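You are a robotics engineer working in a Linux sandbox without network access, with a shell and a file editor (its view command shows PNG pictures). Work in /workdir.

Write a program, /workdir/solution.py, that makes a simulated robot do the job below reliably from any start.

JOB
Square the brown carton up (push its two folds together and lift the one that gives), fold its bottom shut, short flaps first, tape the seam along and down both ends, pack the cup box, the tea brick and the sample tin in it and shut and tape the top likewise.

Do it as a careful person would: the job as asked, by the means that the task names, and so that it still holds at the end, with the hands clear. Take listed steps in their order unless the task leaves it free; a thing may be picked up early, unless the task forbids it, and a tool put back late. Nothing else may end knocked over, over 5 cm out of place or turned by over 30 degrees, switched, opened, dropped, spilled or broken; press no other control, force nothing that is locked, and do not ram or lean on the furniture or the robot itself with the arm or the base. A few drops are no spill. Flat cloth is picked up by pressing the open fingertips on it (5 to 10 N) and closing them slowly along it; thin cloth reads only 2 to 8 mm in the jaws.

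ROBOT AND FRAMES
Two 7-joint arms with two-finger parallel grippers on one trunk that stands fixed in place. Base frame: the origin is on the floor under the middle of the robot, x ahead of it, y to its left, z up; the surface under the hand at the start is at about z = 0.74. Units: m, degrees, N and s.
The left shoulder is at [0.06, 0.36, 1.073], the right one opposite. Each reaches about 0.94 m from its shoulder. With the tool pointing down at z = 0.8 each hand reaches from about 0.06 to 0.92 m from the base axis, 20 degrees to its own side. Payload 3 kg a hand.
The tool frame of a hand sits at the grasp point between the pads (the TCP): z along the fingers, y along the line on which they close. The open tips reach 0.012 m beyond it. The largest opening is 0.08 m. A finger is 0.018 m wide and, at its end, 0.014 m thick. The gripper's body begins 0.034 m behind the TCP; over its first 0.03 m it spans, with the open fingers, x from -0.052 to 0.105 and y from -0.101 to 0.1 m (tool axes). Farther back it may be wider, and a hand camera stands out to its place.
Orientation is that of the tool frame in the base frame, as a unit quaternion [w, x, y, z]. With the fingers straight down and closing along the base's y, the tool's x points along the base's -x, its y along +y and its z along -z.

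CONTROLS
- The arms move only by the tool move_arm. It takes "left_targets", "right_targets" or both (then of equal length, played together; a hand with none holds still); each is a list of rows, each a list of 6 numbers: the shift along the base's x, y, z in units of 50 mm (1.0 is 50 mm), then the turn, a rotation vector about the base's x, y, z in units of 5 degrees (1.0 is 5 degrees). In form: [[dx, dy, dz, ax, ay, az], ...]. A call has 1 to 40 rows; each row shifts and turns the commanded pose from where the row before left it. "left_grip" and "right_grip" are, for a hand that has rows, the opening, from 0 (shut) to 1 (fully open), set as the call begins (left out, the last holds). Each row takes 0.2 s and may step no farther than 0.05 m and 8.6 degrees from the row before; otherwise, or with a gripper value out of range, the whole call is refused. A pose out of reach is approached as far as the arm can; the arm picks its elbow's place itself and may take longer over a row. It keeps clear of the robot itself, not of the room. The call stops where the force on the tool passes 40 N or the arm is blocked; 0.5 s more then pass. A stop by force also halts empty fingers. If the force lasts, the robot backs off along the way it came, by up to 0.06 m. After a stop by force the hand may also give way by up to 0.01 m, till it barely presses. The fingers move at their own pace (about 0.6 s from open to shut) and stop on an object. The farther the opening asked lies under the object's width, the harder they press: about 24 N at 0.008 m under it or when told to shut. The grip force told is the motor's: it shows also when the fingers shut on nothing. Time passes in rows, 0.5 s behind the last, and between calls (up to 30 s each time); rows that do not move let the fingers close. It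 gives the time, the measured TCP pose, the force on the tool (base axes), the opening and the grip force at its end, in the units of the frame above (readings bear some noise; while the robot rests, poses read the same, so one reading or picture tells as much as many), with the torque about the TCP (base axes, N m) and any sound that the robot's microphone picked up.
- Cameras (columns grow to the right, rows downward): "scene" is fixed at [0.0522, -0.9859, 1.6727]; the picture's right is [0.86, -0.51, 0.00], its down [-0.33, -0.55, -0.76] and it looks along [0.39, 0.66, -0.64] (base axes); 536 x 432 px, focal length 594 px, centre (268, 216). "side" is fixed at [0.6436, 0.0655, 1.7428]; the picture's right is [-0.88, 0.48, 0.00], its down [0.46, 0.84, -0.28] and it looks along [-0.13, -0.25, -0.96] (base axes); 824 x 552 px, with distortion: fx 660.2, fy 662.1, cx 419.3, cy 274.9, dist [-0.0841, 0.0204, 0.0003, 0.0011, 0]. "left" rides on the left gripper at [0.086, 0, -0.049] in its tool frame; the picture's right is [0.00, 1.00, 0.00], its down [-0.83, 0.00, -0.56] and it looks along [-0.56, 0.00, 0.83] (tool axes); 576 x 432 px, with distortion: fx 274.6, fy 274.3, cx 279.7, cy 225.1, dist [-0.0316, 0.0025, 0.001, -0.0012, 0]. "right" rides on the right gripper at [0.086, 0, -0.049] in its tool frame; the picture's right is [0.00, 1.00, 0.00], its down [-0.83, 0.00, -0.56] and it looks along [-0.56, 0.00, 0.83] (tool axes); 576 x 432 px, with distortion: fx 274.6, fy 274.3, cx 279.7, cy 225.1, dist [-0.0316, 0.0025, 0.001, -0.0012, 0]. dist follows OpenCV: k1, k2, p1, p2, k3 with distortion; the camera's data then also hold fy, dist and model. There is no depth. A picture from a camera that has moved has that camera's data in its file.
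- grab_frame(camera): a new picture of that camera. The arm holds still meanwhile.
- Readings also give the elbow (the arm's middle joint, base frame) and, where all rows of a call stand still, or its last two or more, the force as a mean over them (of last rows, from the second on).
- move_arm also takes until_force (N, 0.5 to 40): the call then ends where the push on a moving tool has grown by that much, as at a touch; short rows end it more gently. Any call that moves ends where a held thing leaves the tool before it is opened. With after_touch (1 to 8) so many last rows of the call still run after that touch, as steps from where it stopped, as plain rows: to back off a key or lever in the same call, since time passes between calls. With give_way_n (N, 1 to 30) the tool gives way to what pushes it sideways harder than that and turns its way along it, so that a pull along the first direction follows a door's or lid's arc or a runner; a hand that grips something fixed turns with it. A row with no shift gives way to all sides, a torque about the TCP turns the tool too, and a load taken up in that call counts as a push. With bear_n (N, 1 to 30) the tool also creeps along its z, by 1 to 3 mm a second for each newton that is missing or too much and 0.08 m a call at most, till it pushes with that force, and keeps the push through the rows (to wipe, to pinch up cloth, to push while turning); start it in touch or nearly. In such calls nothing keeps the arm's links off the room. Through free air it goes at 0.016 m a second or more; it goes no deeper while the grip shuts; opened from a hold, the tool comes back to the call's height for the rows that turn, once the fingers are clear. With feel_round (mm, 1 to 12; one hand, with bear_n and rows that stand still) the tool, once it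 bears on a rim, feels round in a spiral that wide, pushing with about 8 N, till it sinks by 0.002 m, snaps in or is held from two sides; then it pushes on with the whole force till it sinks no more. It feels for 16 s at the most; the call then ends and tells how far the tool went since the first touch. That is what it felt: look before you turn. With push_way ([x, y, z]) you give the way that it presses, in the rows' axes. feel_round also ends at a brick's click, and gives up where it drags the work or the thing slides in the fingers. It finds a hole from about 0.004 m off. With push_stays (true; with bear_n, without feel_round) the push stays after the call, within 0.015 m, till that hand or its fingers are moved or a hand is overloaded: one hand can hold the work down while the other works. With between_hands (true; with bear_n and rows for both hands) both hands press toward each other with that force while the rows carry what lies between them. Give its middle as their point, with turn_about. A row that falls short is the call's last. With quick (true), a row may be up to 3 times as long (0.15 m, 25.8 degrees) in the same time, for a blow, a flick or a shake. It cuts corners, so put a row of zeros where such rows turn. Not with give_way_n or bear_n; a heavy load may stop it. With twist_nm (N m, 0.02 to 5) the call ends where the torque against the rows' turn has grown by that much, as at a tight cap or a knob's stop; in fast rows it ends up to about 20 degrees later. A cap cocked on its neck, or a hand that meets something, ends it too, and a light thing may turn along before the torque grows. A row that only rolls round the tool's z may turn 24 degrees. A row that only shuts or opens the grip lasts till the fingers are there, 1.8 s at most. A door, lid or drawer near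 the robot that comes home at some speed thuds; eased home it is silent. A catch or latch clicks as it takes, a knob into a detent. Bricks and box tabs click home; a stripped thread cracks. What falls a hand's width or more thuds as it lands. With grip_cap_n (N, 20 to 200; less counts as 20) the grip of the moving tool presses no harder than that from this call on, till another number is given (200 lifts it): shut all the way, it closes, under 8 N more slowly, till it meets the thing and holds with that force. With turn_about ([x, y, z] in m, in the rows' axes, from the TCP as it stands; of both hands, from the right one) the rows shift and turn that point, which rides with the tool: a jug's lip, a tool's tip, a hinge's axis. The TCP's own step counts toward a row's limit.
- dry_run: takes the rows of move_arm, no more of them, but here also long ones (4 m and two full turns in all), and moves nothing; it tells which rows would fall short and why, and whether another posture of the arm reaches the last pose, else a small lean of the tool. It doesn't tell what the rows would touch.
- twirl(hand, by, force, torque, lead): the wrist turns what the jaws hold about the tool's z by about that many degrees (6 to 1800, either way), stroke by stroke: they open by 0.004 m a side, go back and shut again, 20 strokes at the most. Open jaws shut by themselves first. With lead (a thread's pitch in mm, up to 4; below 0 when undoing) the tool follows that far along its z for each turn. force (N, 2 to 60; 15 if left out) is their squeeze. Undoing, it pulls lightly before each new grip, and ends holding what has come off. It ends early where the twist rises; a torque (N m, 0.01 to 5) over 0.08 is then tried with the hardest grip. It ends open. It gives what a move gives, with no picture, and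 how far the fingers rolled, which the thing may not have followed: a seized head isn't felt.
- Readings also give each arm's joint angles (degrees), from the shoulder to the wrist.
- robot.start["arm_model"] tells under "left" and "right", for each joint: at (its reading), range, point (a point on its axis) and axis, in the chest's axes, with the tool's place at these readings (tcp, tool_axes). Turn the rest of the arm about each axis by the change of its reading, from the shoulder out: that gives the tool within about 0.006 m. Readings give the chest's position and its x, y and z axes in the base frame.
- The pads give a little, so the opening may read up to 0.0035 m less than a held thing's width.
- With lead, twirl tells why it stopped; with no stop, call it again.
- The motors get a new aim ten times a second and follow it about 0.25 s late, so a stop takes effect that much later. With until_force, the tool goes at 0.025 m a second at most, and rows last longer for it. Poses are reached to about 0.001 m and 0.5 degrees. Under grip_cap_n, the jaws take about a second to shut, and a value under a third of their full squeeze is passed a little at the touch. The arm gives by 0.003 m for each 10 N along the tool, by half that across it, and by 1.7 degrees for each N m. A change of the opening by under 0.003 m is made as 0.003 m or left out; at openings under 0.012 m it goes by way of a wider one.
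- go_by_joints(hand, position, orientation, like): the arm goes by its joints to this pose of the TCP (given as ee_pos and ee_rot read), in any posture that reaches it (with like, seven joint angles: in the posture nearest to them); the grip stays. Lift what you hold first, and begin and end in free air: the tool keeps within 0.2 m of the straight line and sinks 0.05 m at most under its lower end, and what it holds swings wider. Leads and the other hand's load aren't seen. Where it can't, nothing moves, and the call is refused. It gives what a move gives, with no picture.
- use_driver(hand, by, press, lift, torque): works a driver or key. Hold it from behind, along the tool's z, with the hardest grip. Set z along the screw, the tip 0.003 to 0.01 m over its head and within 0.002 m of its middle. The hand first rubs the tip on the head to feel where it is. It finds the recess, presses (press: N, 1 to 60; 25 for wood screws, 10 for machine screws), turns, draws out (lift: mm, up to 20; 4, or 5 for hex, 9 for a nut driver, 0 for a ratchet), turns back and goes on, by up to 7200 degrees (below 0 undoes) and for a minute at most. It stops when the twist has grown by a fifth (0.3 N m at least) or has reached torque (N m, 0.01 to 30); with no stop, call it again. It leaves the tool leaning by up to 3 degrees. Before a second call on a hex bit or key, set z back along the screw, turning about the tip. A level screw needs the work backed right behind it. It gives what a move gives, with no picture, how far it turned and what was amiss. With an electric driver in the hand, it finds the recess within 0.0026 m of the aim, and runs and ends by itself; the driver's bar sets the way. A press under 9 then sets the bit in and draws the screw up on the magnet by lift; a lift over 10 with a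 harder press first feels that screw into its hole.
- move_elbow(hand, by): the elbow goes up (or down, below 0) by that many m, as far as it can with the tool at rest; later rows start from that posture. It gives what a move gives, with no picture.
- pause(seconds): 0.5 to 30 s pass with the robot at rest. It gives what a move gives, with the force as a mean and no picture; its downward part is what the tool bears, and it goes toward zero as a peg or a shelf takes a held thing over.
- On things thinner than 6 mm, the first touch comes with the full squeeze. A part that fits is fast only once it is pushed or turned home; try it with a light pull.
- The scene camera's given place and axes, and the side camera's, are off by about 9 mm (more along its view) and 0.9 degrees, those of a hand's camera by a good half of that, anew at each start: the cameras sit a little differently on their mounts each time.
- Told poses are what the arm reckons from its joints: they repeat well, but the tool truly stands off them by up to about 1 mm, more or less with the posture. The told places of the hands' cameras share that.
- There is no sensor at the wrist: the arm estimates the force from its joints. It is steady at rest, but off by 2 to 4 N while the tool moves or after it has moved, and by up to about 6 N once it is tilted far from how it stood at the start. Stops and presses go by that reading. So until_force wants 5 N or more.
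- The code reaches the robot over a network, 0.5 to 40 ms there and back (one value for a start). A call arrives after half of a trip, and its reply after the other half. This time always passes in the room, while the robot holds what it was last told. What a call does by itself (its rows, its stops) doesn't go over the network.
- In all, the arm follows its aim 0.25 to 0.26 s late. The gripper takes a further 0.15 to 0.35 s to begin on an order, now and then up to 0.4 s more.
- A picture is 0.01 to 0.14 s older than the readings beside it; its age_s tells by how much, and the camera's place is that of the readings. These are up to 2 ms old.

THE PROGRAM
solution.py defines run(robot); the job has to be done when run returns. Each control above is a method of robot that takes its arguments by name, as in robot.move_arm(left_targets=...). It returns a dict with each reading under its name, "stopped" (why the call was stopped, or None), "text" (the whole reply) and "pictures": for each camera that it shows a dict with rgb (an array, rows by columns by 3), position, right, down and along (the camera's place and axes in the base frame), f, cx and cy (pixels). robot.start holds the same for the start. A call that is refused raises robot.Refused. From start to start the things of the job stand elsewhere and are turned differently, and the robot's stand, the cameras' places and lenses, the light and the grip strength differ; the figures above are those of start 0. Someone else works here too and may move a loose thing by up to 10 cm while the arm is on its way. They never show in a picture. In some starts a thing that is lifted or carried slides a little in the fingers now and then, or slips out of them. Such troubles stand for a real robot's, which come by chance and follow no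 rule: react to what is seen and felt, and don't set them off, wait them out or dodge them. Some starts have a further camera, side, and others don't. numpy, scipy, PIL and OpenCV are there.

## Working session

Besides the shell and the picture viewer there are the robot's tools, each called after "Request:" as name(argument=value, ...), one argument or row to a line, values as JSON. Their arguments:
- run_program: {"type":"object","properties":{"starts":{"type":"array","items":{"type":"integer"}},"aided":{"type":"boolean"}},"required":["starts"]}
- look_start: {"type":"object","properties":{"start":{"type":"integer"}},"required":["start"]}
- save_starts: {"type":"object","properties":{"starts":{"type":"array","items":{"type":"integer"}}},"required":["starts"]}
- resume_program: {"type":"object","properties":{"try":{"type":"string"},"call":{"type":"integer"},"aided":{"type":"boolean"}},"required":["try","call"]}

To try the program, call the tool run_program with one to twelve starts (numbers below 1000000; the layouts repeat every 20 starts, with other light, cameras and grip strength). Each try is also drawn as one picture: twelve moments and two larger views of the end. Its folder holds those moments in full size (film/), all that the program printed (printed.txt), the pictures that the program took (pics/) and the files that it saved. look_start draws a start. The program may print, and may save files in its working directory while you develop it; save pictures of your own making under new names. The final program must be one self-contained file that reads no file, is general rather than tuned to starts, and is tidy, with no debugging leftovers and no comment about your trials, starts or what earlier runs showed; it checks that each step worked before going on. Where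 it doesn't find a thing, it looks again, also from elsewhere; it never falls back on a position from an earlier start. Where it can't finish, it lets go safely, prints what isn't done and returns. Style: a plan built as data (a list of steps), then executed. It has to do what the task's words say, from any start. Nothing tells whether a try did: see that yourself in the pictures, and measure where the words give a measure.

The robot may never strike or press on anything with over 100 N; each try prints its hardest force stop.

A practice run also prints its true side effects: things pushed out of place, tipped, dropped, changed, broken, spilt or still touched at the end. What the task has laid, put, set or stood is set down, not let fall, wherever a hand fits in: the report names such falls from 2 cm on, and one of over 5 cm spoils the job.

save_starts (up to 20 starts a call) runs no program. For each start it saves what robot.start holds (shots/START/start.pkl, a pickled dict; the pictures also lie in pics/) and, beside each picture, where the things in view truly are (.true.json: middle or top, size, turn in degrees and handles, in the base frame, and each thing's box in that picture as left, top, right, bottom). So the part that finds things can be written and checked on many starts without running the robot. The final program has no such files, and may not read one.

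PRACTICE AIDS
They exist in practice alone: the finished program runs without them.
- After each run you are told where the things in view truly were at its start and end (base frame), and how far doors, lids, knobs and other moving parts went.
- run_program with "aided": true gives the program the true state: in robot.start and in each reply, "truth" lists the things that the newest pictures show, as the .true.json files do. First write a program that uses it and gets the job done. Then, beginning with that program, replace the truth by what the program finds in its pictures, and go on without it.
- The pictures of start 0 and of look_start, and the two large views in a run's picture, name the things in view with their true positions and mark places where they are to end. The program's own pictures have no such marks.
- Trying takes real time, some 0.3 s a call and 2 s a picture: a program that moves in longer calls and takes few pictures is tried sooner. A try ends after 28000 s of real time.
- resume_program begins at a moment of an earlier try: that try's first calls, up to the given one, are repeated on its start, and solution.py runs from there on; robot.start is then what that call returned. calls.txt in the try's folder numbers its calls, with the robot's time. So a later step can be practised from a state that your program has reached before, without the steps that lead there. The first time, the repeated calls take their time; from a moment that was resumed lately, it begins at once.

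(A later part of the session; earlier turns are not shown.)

```bash
cd /workdir && ls && wc -l src/*.py
```

```text
__pycache__
dev
dv.py
lg.sh
mk.sh
pics
runs
shots
solution.py
src
start0
tile.py
tmp
   75 src/a_geom.py
  128 src/b_arms.py
  170 src/c_view.py
  262 src/d_find.py
  140 src/e_layout.py
  659 src/f_steps.py
  102 src/g_main.py
 1536 total
```

```bash
cd /workdir && cat src/a_geom.py src/b_arms.py
```

```text
"""Erects, packs and tapes a carton with two arms.

The job is a list of steps (PLAN, at the end of the file). Each step looks at what it is about to
touch, acts, and looks again to see that it worked. Lengths are in m, angles in degrees, forces in N.
"""
import itertools
from contextlib import suppress
from dataclasses import dataclass, field, replace
from functools import partial

import cv2
import numpy as np
from scipy import ndimage, optimize
from scipy.spatial.transform import Rotation

# ------------------------------------------------------------------------------------ geometry

X, Y, Z = np.eye(3)
HANDS = ('left', 'right')
SIDE = {'left': 1, 'right': -1}
TABLE = 0.74


def vec(*values):
    return np.array(values, float)


def sin(degrees):
    return np.sin(np.radians(degrees))


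def cos(degrees):
    return np.cos(np.radians(degrees))


def unit(v):
    return np.asarray(v, float) / np.linalg.norm(v)


def heading(yaw):
    return vec(cos(yaw), sin(yaw), 0)


def yaw_of(v):
    return float(np.degrees(np.arctan2(v[1], v[0])))


def wrap(angle, period=360):
    return (angle + period / 2) % period - period / 2


def turn(axis, degrees):
    return Rotation.from_rotvec(unit(axis) * np.radians(degrees)).as_matrix()


def at_height(p, z):
    return vec(p[0], p[1], z)


def tool(fingers, camera):
    """Orientation of a hand whose fingers point along `fingers`, with its camera toward `camera`."""
    z = unit(fingers)
    x = unit(camera - z * (camera @ z))
    return np.column_stack([x, np.cross(z, x), z])


def leaning(outward, lean):
    """Orientation of a hand that leans from the vertical toward `outward`, camera on that side."""
    return tool(-(outward * sin(lean) + Z * cos(lean)), outward)


class Failed(Exception):
    """A step could not be done."""


# ---------------------------------------------------------------------------------------- arms


class Slipped(Failed):
    """What a hand held has left it."""

    def __init__(self, name):
        super().__init__(f'the {name} slipped out of the fingers')
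        self.name = name


class Arms:
    """Moves the hands through poses (place, rotation matrix) and keeps the latest readings."""

    def __init__(self, robot):
        self.robot = robot
        self.reply = robot.start
        self.aim = {hand: self.pose(hand) for hand in HANDS}
        self.load = None            # (hand, name, width) of the thing that is being carried

    def pose(self, hand):
        w, *xyz = self.reply[hand + '_ee_rot']
        return vec(*self.reply[hand + '_ee_pos']), Rotation.from_quat([*xyz, w]).as_matrix()

    def force(self, hand):
        return vec(*self.reply[hand + '_wrist_force'])

    def opening(self, hand):
        return self.reply[hand + '_grip_width']

    def unwound(self, paths):
        """The paths, with a stop put first where a downward hand has to turn the way round that its wrist allows."""
        stops, widest = {}, 0
        for hand, path in paths.items():
            places, rots = zip(self.aim[hand], path[0])
            rolls = [wrap(SIDE[hand] * yaw_of(rot[:, 0]) - 110) + 110 for rot in rots]
            stops[hand] = np.mean(places, axis=0), leaning(heading(SIDE[hand] * np.mean(rolls)), 0)
            widest = max(widest, np.ptp(rolls) * all(rot[2, 2] < -0.5 for rot in rots))
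        return {hand: [stops[hand], *path] for hand, path in paths.items()} if widest > 150 else paths

    def rows(self, paths, step, swing):
        """The rows for move_arm that lead each hand through its poses, in step with the other."""
        rows = {hand: [] for hand in paths}
        for poses in zip(*paths.values()):
            legs = {}
            for hand, (place, rot) in zip(paths, poses):
                last_place, last_rot = self.aim[hand]
                legs[hand] = place - last_place, Rotation.from_matrix(rot @ last_rot.T).as_rotvec(degrees=True)
                self.aim[hand] = place, rot
            count = max(max(np.linalg.norm(shift) / step, np.linalg.norm(spin) / swing) for shift, spin in legs.values())
            count = max(1, int(np.ceil(count - 1e-6)))
            for hand, (shift, spin) in legs.items():
                rows[hand] += [(np.r_[shift / 0.05, spin / 5] / count).tolist()] * count
        return rows

    def move(self, paths, grip=None, step=0.04, swing=7.5, **options):
        """Moves along `paths` ({hand: poses}). Tells whether the move ended at a touch that was asked for."""
        rows = self.rows(self.unwound(paths), step, swing)
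        if grip is not None:
            options.update({hand + '_grip': float(np.clip(grip / 0.08, 0, 1)) for hand in paths})
        for first in range(0, max(map(len, rows.values())), 40):
            targets = {hand + '_targets': part[first:first + 40] for hand, part in rows.items()}
            self.reply = self.robot.move_arm(**targets, **options)
            if self.reply['stopped']:
                break
        stopped = self.reply['stopped'] or ''
        astray = []
        for hand in paths:
            (place, rot), (aim_place, aim_rot) = self.pose(hand), self.aim[hand]
            off = np.linalg.norm(place - aim_place) + 0.1 * Rotation.from_matrix(rot @ aim_rot.T).magnitude()
            if stopped or 'bear_n' in options:
                self.aim[hand] = place, rot
            elif off > 0.008 + np.linalg.norm(self.force(hand)) / 1500 and np.abs(rows[hand]).max() > 1e-6:
                self.aim[hand] = place, rot
                astray.append(hand)
        if self.load and ('left the' in stopped or self.opening(self.load[0]) < self.load[2] / 2):
            (_, name, _), self.load = self.load, None
            raise Slipped(name)
        if astray or (stopped and 'until_force' not in options):
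            raise Failed(stopped or f'the {astray[0]} hand fell short of its aim')
        return bool(stopped)

    def both(self, pose_of, waypoints, **options):
        """Moves both hands; pose_of(side, *waypoint) is a hand's pose, with side 1 left and -1 right."""
        return self.move({hand: [pose_of(SIDE[hand], *point) for point in waypoints] for hand in HANDS}, **options)

    def go(self, hand, place, rot=None, **options):
        return self.move({hand: [(place, self.aim[hand][1] if rot is None else rot)]}, **options)

    def shift(self, hand, offset, **options):
        return self.go(hand, self.aim[hand][0] + offset, **options)

    def grip(self, hand, opening):
        self.move({hand: [self.aim[hand]] * 3}, grip=opening)

    def grasp(self, hand, name, width):
        self.grip(hand, 0)
        self.wait(0.5)
        if abs(self.opening(hand) - width) > 0.002 + width / 10:
            raise Failed(f'the {name} is not in the fingers')
        self.load = hand, name, width

    def let_go(self, gap=0.012):
        (hand, _, width), self.load = self.load, None
        self.grip(hand, width + gap)

    def wait(self, seconds):
        self.reply = self.robot.pause(seconds=seconds)

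    def relax(self, hand):
        """Brings the elbow back upright, if it has wandered, with the hand staying where it is."""
        joints = self.reply[hand + '_joint angles']
        if np.linalg.norm(self.pose(hand)[0] - self.aim[hand][0]) > 0.0025:
            self.aim[hand] = self.pose(hand)
        if abs(joints[2]) < 15 and abs(joints[4]) < 45:
            return
        place, rot = self.aim[hand]
        x, y, z, w = Rotation.from_matrix(rot).as_quat().tolist()
        swing = -SIDE[hand] * yaw_of(place - vec(0.06, 0.36 * SIDE[hand], 0))
        roll = wrap(swing + SIDE[hand] * yaw_of(-rot[:, 0]) + 45) - 45
        try:
            self.reply = self.robot.go_by_joints(hand=hand, position=place.tolist(), orientation=[w, x, y, z],
                                                 like=[swing, 5, 0, 105, 0, 65, roll])
        except self.robot.Refused:
            return
        self.aim[hand] = self.pose(hand)
```

```bash
cd /workdir && cat src/c_view.py src/d_find.py
```

```text
# ------------------------------------------------------------------------------------- cameras

CAMERA_PLACE = vec(0.086, 0, -0.049)
CAMERA_AXES = np.column_stack([Y, unit([-0.826, 0, -0.5636]), unit([-0.5636, 0, 0.826])])
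FINGERTIPS = np.array([[-0.0073, -0.0493, 0.006], [-0.0073, 0.0493, 0.006]])
FINGER_HULL = [(x, y, z) for x in (-0.013, 0.013)
               for y, z in ((-0.004, 0.015), (0.017, 0.015), (-0.004, -0.04), (0.04, -0.04))]

# A colour is a stretch in the plane of log(R/G) and log(B/G), the tolerance around it,
# and its range of log(G), all relative to the grey of the table.
COLOURS = {
    'table': ((0, 0), (0, 0), 0.07, -0.75, 0.33),
    'card': ((0.21, -0.31), (0.33, -0.50), 0.16, -2.0, 0.6),
    'tape': ((0.38, -0.66), (0.50, -0.85), 0.14, -1.5, 0.6),
    'red': ((0.65, -0.08), (1.1, -0.08), 0.25, -1.8, 0.4),
    'blue': ((-0.25, 0.35), (-0.65, 0.7), 0.2, -2.0, 0.3),
    'green': ((-0.27, -0.17), (-0.7, -0.3), 0.16, -2.4, 0.1),
    'cream': ((0.085, -0.18), (0.05, -0.225), 0.08, -1.3, 1.0),
    'lit cream': ((0.085, -0.18), (0.085, -0.18), 0.07, -0.25, 1.0),
}


def aim_camera(eye, target, down):
    """Hand pose that puts its camera at `eye`, looking at `target`, with `down` toward the fingers."""
    along = unit(target - eye)
    down = unit(down - along * (down @ along))
    rot = np.column_stack([np.cross(down, along), down, along]) @ CAMERA_AXES.T
    return eye - rot @ CAMERA_PLACE, rot


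class View:
    """An undistorted picture of a hand camera, and the place it was taken from."""

    def __init__(self, picture, opening):
        self.lens = np.array([[picture['f'], 0, picture['cx']],
                              [0, picture.get('fy', picture['f']), picture['cy']], [0, 0, 1]])
        raw = np.ascontiguousarray(picture['rgb'])
        self.rgb = cv2.undistort(raw, self.lens, np.array(picture.get('dist', np.zeros(5)), float))
        self.told_eye = np.array(picture['position'], float)
        self.told_axes = Rotation.from_matrix(
            np.column_stack([picture['right'], picture['down'], picture['along']])).as_matrix()
        self.correct(np.zeros(6))
        self.clear = np.full(raw.shape[:2], 1, np.uint8)
        self.opening = opening
        self.tint = self.light = None

    def correct(self, error):
        """Applies the camera's mounting error: a shift and a rotation vector in its own axes."""
        self.eye = self.told_eye + self.told_axes @ error[:3]
        self.axes = self.told_axes @ Rotation.from_rotvec(error[3:]).as_matrix()
        return self

    def develop(self, error, grey):
        """Corrects the place, takes the colours relative to the table's grey and masks the fingers."""
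        self.correct(error)
        level = np.log(cv2.GaussianBlur(self.rgb.astype(np.float32), (0, 0), 0.7) + 8) - grey.astype(np.float32)
        self.light = level[..., 1]
        self.tint = np.dstack([level[..., 0] - self.light, level[..., 2] - self.light])
        for side in (1, -1):
            finger = [(x, side * (self.opening / 2 + y), z) for x, y, z in FINGER_HULL]
            self.hide(self.from_hand(np.array(finger)))
        return self

    def hide(self, points):
        cv2.fillConvexPoly(self.clear, cv2.convexHull(self.project(points).astype(np.int32)), 0)

    def colour(self, name):
        """How much each pixel is of one of the COLOURS, from 0 to 1."""
        first, last, tolerance, darkest, brightest = COLOURS[name]
        span = np.subtract(last, first).astype(np.float32)
        offset = self.tint - np.float32(first)
        along = np.clip(offset @ span / (span @ span + 1e-9), 0, 1)
        miss = np.linalg.norm(offset - along[..., None] * span, axis=2) / tolerance
        lit = np.minimum(self.light - darkest, brightest - self.light) / 0.1
        return np.clip(1.5 - miss, 0, 1) * np.clip(0.5 + lit, 0, 1)

    def mask(self, colours):
        """Where the first of these colours is, and the others close by it."""
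        main = self.colour(colours[0])
        near = cv2.dilate(main, np.ones((21, 21), np.uint8))
        return np.max([main] + [np.minimum(self.colour(name), near) for name in colours[1:]], axis=0)

    def sample(self, image, points):
        """Values of `image` at the points' pixels, and whether these are in view."""
        pixels = self.project(points).astype(np.float32).reshape(-1, points.shape[-2], 2)
        values = cv2.remap(image, pixels, None, cv2.INTER_LINEAR)
        seen = cv2.remap(self.clear, pixels, None, cv2.INTER_NEAREST)
        return values.reshape(points.shape[:-1]), seen.reshape(points.shape[:-1]) > 0

    def from_hand(self, points):
        """Base coordinates of points given in the frame of the hand that carries the camera."""
        return self.told_eye + (points - CAMERA_PLACE) @ CAMERA_AXES @ self.told_axes.T

    def project(self, points):
        p = (np.asarray(points) - self.eye) @ self.axes @ self.lens.T
        return p[..., :2] / np.maximum(p[..., 2:], 1e-3)

    def rays(self, pixels):
        pixels = np.asarray(pixels, float)
        return np.insert(pixels, 2, 1, axis=-1) @ np.linalg.inv(self.lens).T @ self.axes.T

    def on_plane(self, pixels, z):
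        rays = self.rays(pixels)
        return self.eye + rays * (z - self.eye[2]) / np.minimum(rays[..., 2:], -1e-3)


def table_grey(views):
    """The logarithm of the table's colour as one camera sees it."""
    levels = []
    for view in views:
        pixels = np.dstack(np.meshgrid(np.arange(0, view.rgb.shape[1], 4), np.arange(0, 300, 4)))
        level = np.log(view.rgb[pixels[..., 1], pixels[..., 0]] + 8.0)
        spot = view.on_plane(pixels, TABLE)
        middle = (np.abs(spot[..., 0] - 0.48) < 0.14) & (np.abs(spot[..., 1] + 0.1) < 0.5)
        levels.append(level[middle & (np.ptp(level, axis=2) < 0.25)])
    return np.median(np.vstack(levels), axis=0)


def fingertip_pixels(views):
    """Centres of the two black fingertips, which alone stay dark in all of the views."""
    grey = np.max([cv2.cvtColor(v.rgb, cv2.COLOR_RGB2GRAY) for v in views], axis=0)
    centres = []
    for col, row in views[0].project(views[0].from_hand(FINGERTIPS)).astype(int):
        top, left = max(row - 70, 0), max(col - 70, 0)
        window = grey[top:row + 70, left:col + 70]
        dark = window < 0.55 * np.percentile(window, 6) + 0.45 * np.percentile(window, 45)
        labels, count = ndimage.label(ndimage.binary_opening(dark, iterations=4))
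        sizes = ndimage.sum_labels(dark, labels, range(1, count + 1))
        centres.append(vec(*ndimage.center_of_mass(labels == 1 + np.argmax(sizes))[::-1]) + (left, top))
    return np.array(centres)


def mounting_error(views):
    """The camera's error on its mount, from the fingertips and from features seen in several views."""
    sift = cv2.SIFT_create(contrastThreshold=0.02, enable_precise_upscale=True)
    features = [sift.detectAndCompute(cv2.cvtColor(v.rgb, cv2.COLOR_RGB2GRAY), None) for v in views]
    pairs = []
    for (a, (keys_a, desc_a)), (b, (keys_b, desc_b)) in itertools.combinations(zip(views, features), 2):
        good = [m for m, n in cv2.BFMatcher().knnMatch(desc_a, desc_b, k=2) if m.distance < 0.8 * n.distance]
        pix_a = np.array([keys_a[m.queryIdx].pt for m in good]).reshape(-1, 2)
        pix_b = np.array([keys_b[m.trainIdx].pt for m in good]).reshape(-1, 2)
        moved = np.linalg.norm(pix_a - pix_b, axis=1) > 4
        pairs.append((a, b, pix_a[moved], pix_b[moved]))
    tips = fingertip_pixels(views)
    spread = vec(0.004, 0.004, 0.004, 0.008, 0.008, 0.008)

    def epipolar_misses():
        out = []
        for a, b, pix_a, pix_b in pairs:
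            base, ray_a, ray_b = b.eye - a.eye, a.rays(pix_a), b.rays(pix_b)
            line_a, line_b = np.cross(ray_b, base) @ a.axes, np.cross(base, ray_a) @ b.axes
            norm = np.sqrt((line_a[:, :2] ** 2 + line_b[:, :2] ** 2).sum(1))
            out.append((np.cross(base, ray_a) * ray_b).sum(1) / norm * a.lens[0, 0])
        return np.concatenate(out)

    def residuals(scaled, keep, gate):
        for view in views:
            view.correct(scaled * spread)
        misses = epipolar_misses()[keep]
        softened = misses / np.sqrt(1 + (3 * misses / gate) ** 2)
        tip_misses = views[0].project(views[0].from_hand(FINGERTIPS)) - tips
        return np.r_[softened, 3 * tip_misses.ravel(), 0.5 * scaled]

    scaled = np.zeros(6)
    for gate in (15, 5, 2):
        keep = np.abs(epipolar_misses()) < gate
        scaled = optimize.least_squares(residuals, scaled, args=(keep, gate)).x
    return scaled * spread


# ----------------------------------------------------------------------------- shapes of things

LENGTH, WIDTH = 0.204, 0.144        # of the carton, between the middles of its walls
WALL, FLAP, CARD = 0.111, 0.071, 0.0035
GOODS = {'cup box': (0.1, 0.054, 0.044), 'tea brick': (0.09, 0.052, 0.026), 'sample tin': (0.055, 0.055, 0.044)}
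GUN_ROLL = vec(-0.106, 0.0605, 0)   # the gun's frame: roller at 0, x toward the nose, y up in use


def block(xs, ys, zs):
    return np.array(list(itertools.product(xs, ys, zs)), float)


def cylinder(radius, zs, centre=(0, 0)):
    return np.array([(centre[0] + radius * cos(a), centre[1] + radius * sin(a), z)
                     for a in range(0, 360, 15) for z in zs])


@dataclass
class Thing:
    """Something on the table. `form(*joints)` lists its convex parts, in its own frame."""
    form: callable
    colours: tuple
    period: int = 360               # its looks repeat after this turn
    joints: tuple = ()
    slack: tuple = ()               # how far each joint may be from its expected value
    bulk: tuple = ()                # further parts, which are not of its colours
    size: tuple = ()
    side: int = 1                   # -1: it lies upside down
    x: float = 0.0
    y: float = 0.0
    yaw: float = 0.0
    quality: float = 0.0

    @property
    def place(self):
        return vec(self.x, self.y, TABLE)

    def parts(self, whole=False):
        rot = turn(Z, self.yaw)
        return [part @ rot.T + self.place for part in [*self.form(*self.joints), *(self.bulk if whole else ())]]

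    def moved(self, place, yaw):
        return replace(self, x=place[0], y=place[1], yaw=yaw)


def flat_carton():
    """The flat carton. Its x points to the fold that gives, its y to the top flaps."""
    parts = [block((-0.1695, 0.1695), (-0.0555, 0.0555), (0.002, 0.011)),
             block((-0.1673, 0.1673), (-0.125, 0.125), (0.002, 0.011))]
    for part in parts:
        part[1::2, 2] += 0.02 * part[1::2, 0]
    return Thing(lambda: parts, ('card',), 180)


def lying_tube(angle):
    """The carton on its front wall, turned like the flat one. `angle` is how far its side walls have risen."""
    def form(angle):
        lean = vec(cos(angle), 0, sin(angle)) * WIDTH
        front = block((-LENGTH / 2, LENGTH / 2), (-0.125, 0.125), (0,)) - lean * X / 2
        return [np.vstack([front, front + lean + Z * CARD])]
    return Thing(form, ('card',), 180, (angle,), (15,))


def box(length, width, height, short=None, long=None):
    """The carton as a box. Its upper flaps, if given, lean inward from upright by these angles."""
    def form(shear, *angles):
        x, y = length / 2 - 0.0027, width / 2 - 0.0027     # its corners are open by the card's thickness
        parts = [block((-x, x), (-y, y), (0, height))]
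        for out, angle in zip((Y, -Y, X, -X), angles):
            along = np.cross(Z, out)
            hinge = out * (LENGTH if out[0] else WIDTH) / 2 + Z * (height - (0.004 if out[0] else 0))
            tip = hinge + FLAP * (Z * cos(angle) - out * sin(angle))
            half = along * ((WIDTH if out[0] else LENGTH) / 2 - 0.004)
            parts.append(np.array([hinge + half, hinge - half, tip + half, tip - half]))
        return [part + np.outer(part[:, 1], X) * sin(shear) for part in parts]

    angles = (() if long is None else (long, long)) + (() if short is None else (short, short))
    return Thing(form, ('card', 'tape'), 180, (0, *angles), (3, *[20] * len(angles)),
                 size=(length, width, height))


def good(name, size):
    """One of the goods, lying so that it has this length, width and height."""
    length, width, height = size
    if name != 'sample tin':
        body = block((-length / 2, length / 2), (-width / 2, width / 2), (0, height))
    elif length == width:
        body = cylinder(width / 2, (0, height))
    else:
        body = cylinder(height / 2, (-width / 2, width / 2)) @ turn(X, 90).T + Z * height / 2
    colours = {'sample tin': ('green', 'cream'), 'cup box': ('blue',), 'tea brick': ('cream',)}[name]
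    return Thing(lambda: [body], colours, 180, size=size)


def gun(side=1):
    """The red parts of the tape gun, handle and hub. Upside down, its side plate hides some of both."""
    hub = cylinder(0.0363, (0.0543,), GUN_ROLL)
    parts = [block((-0.294, -0.165 if side > 0 else -0.18), (0.0234, 0.0446), (0.0165, 0.0435)),
             hub if side > 0 else hub[hub[:, 1] > 0.066]]
    rest = np.vstack([cylinder(0.056, (0, 0.058), GUN_ROLL), cylinder(0.014, (0, 0.058)),
                      block((-0.18, -0.01), (0.015, 0.04), (0, 0.058))])
    return Thing(lambda: [part * (1, side, 1) for part in parts], ('red',), bulk=(rest * (1, side, 1),), side=side)


# ------------------------------------------------------------------------------- finding things

CELL = 0.004
GRID = np.dstack(np.meshgrid(np.arange(0.12, 0.96, CELL), np.arange(-0.9, 0.7, CELL), indexing='ij'))


def near(place, radius):
    return np.linalg.norm(GRID - place[:2], axis=2) < radius


def paint(shape, polygons, origin):
    """A map of that shape on which the convex hulls of the polygons are set."""
    image = np.zeros(shape, np.uint8)
    for points in polygons:
        cells = (np.asarray(points)[:, :2] - origin)[:, ::-1] / CELL
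        cv2.fillConvexPoly(image, cv2.convexHull(np.round(cells * 8).astype(np.int32)), 1, shift=3)
    return image


def plan_view(views, images, z):
    """The mean of the views' images on the level plane at z, and how many of them see each cell."""
    samples = [view.sample(image, np.insert(GRID, 2, z, axis=2)) for view, image in zip(views, images)]
    count = sum(seen.astype(np.float32) for _, seen in samples)
    return sum(values * seen for values, seen in samples) / np.maximum(count, 1), count


def guesses(views, masks, thing, allowed, count=3):
    """The likeliest poses of the thing, by matching its ground plan to the views."""
    heights = np.vstack(thing.form(*thing.joints))[:, 2]
    seen, _ = plan_view(views, masks, TABLE + min(heights.max(), 0.05))
    reach = int(np.linalg.norm(np.vstack(thing.form(*thing.joints))[:, :2], axis=1).max() / CELL) + 6
    best, best_yaw = np.full(seen.shape, -1.0), np.zeros(seen.shape)
    for yaw in range(0, thing.period, 6):
        inside = paint((2 * reach + 1,) * 2, thing.moved((0, 0), yaw).parts(), -reach * CELL)
        around = cv2.dilate(inside, np.ones((9, 9), np.uint8)) - inside
        kernel = inside / inside.sum() - 0.6 * around / around.sum()
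        score = cv2.filter2D(seen, -1, kernel, borderType=cv2.BORDER_CONSTANT)
        best_yaw[score > best] = yaw
        best = np.maximum(best, score)
    best[~allowed] = -1
    poses = []
    while len(poses) < count and best.max() > 0.15:
        cell = np.unravel_index(best.argmax(), best.shape)
        poses.append(thing.moved(GRID[cell], best_yaw[cell]))
        best[np.linalg.norm(GRID - GRID[cell], axis=2) < 0.025] = -1
    return poses


def outline(view, parts):
    """Points on the silhouette, as weights on the parts' corners, and its outward normals there."""
    corners = view.project(np.vstack(parts))
    starts = np.cumsum([0] + [len(part) for part in parts])
    hulls = [a + cv2.convexHull(corners[a:b].astype(np.float32), returnPoints=False).ravel()
             for a, b in zip(starts, starts[1:])]
    weights, normals = [], []
    for hull in hulls:
        others = [corners[other].astype(np.float32) for other in hulls if other is not hull]
        for a, b in zip(hull, np.roll(hull, -1)):
            edge = corners[b] - corners[a]
            normal = vec(edge[1], -edge[0]) / (np.linalg.norm(edge) + 1e-9)
            count = int(min(np.linalg.norm(edge) / 6 + 0.7, 40))
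            for share in (np.arange(count) + 0.5) / max(count, 1):
                beyond = tuple(corners[a] + share * edge + 3 * normal)
                if all(cv2.pointPolygonTest(other, beyond, False) < 0 for other in others):
                    row = np.zeros(len(corners))
                    row[a], row[b] = 1 - share, share
                    weights.append(row)
                    normals.append(normal)
    return np.reshape(weights, (-1, len(corners))), np.reshape(normals, (-1, 2))


def edges(view, mask, parts, reach):
    """For the silhouette's points in view: weights, normals, the nearest edge's pixel, its contrast."""
    weights, normals = outline(view, parts)
    pixels = view.project(weights @ np.vstack(parts))
    offsets = np.arange(-reach - 3, reach + 4)
    probes = (pixels[:, None] + normals[:, None] * offsets[:, None]).astype(np.float32)
    if not len(probes):
        return weights, normals, pixels, np.zeros(0)
    profile = cv2.remap(mask, probes, None, cv2.INTER_LINEAR)
    in_view = cv2.remap(view.clear, probes, None, cv2.INTER_NEAREST)[:, reach:reach + 7].all(axis=1)
    windows = np.lib.stride_tricks.sliding_window_view(profile, 7, axis=1)
    contrast = (windows[..., :3] - windows[..., 4:]).mean(axis=2)
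    pick = np.argmax(contrast - 0.2 * np.abs(offsets[3:-3]) / reach, axis=1)
    rows = np.arange(len(pick))
    falls = np.maximum(-np.diff(windows[rows, pick], axis=1), 0)
    offset = pick - reach + falls @ np.arange(-2.5, 3) / (falls.sum(axis=1) + 1e-6)
    found = pixels + normals * offset[:, None]
    return weights[in_view], normals[in_view], found[in_view], contrast[rows, pick][in_view]


def fit(views, masks, thing):
    """Draws the thing's silhouette onto the edges in the views; its quality is the share that lies on one."""
    start = np.r_[thing.x, thing.y, thing.yaw, thing.joints]
    scale = np.r_[0.03, 0.03, 15, thing.slack]

    def posed(change):
        x, y, yaw, *joints = start + change * scale
        return replace(thing, x=x, y=y, yaw=yaw, joints=tuple(joints))

    def misses(change, matches):
        corners = np.vstack(posed(change).parts())
        return np.concatenate([((view.project(weights @ corners) - found) * normals).sum(axis=1)
                               for view, (weights, normals, found, _) in zip(views, matches)])

    change = np.zeros(len(start))
    for reach in (20, 14, 9, 5, 3):
        matches = [edges(view, mask, posed(change).parts(), reach) for view, mask in zip(views, masks)]
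        strong = np.concatenate([contrast for *_, contrast in matches]) > 0.35
        if strong.sum() < 8:
            return replace(thing, quality=0)
        change = optimize.least_squares(lambda c: np.r_[misses(c, matches)[strong], 2 * c], change,
                                        loss='soft_l1', f_scale=reach / 5, max_nfev=8).x
    on_edge = strong & (np.abs(misses(change, matches)) < 2.5)
    return replace(posed(change), quality=on_edge.sum() / (len(on_edge) + 5))


def locate(views, variants, allowed, expected=None):
    """The variant and pose that suit the views best, looked for on the allowed cells; or None."""
    masks = [view.mask(variants[0].colours) for view in views]
    starts = [guess for thing in variants for guess in guesses(views, masks, thing, allowed)]
    if expected is not None:
        starts = [replace(guess, yaw=expected.yaw + wrap(guess.yaw - expected.yaw, 180) * own)
                  for guess in starts for own in (0, 1)]
        starts += [thing.moved(expected.place, expected.yaw) for thing in variants]
    return max((fit(views, masks, start) for start in starts), key=lambda thing: thing.quality, default=None)


def printed_end_first(views, flat):
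    """The flat carton, turned so that its x points to the end that bears the red print."""
    spots = np.dstack(np.meshgrid(np.arange(0, 0.15, 0.002), np.arange(-0.03, 0.03, 0.002), 0.012)).reshape(1, -1, 3)

    def redness(yaw):
        samples = [view.sample(view.tint.sum(axis=2), spots @ turn(Z, yaw).T + flat.place) for view in views]
        values = np.concatenate([values[seen] for values, seen in samples])
        return np.percentile(values, 93) - np.median(values) if len(values) > 300 else 0.06

    return replace(flat, yaw=wrap(max((flat.yaw, flat.yaw + 180), key=redness)))


def bare_table(views, things):
    """The cells of the table that are empty but for these things."""
    looks = []
    for view in views:
        slope = np.hypot(*np.gradient(cv2.GaussianBlur(view.light, (0, 0), 1.0)))
        looks.append(cv2.GaussianBlur(view.colour('table'), (0, 0), 1.0) * np.clip(2 - slope / 0.03, 0, 1))
        for part in [part for thing in things for part in thing.parts(whole=True)]:
            middle = part.mean(axis=0)
            view.hide(part + 0.008 * np.sign(part - middle))
    bare, count = plan_view(views, looks, TABLE)
    covered = paint(bare.shape, [part for thing in things for part in thing.parts(whole=True)], GRID[0, 0])
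    distance = CELL * ndimage.distance_transform_edt(covered == 0)
    covered = (distance < 0.012) | (distance < 0.05) & (count < 2)
    bare = ndimage.binary_opening((bare > 0.55) & (count > 0) | covered, np.ones((5, 5)))
    labels, _ = ndimage.label(bare)
    return labels == np.bincount(labels[bare]).argmax()
```

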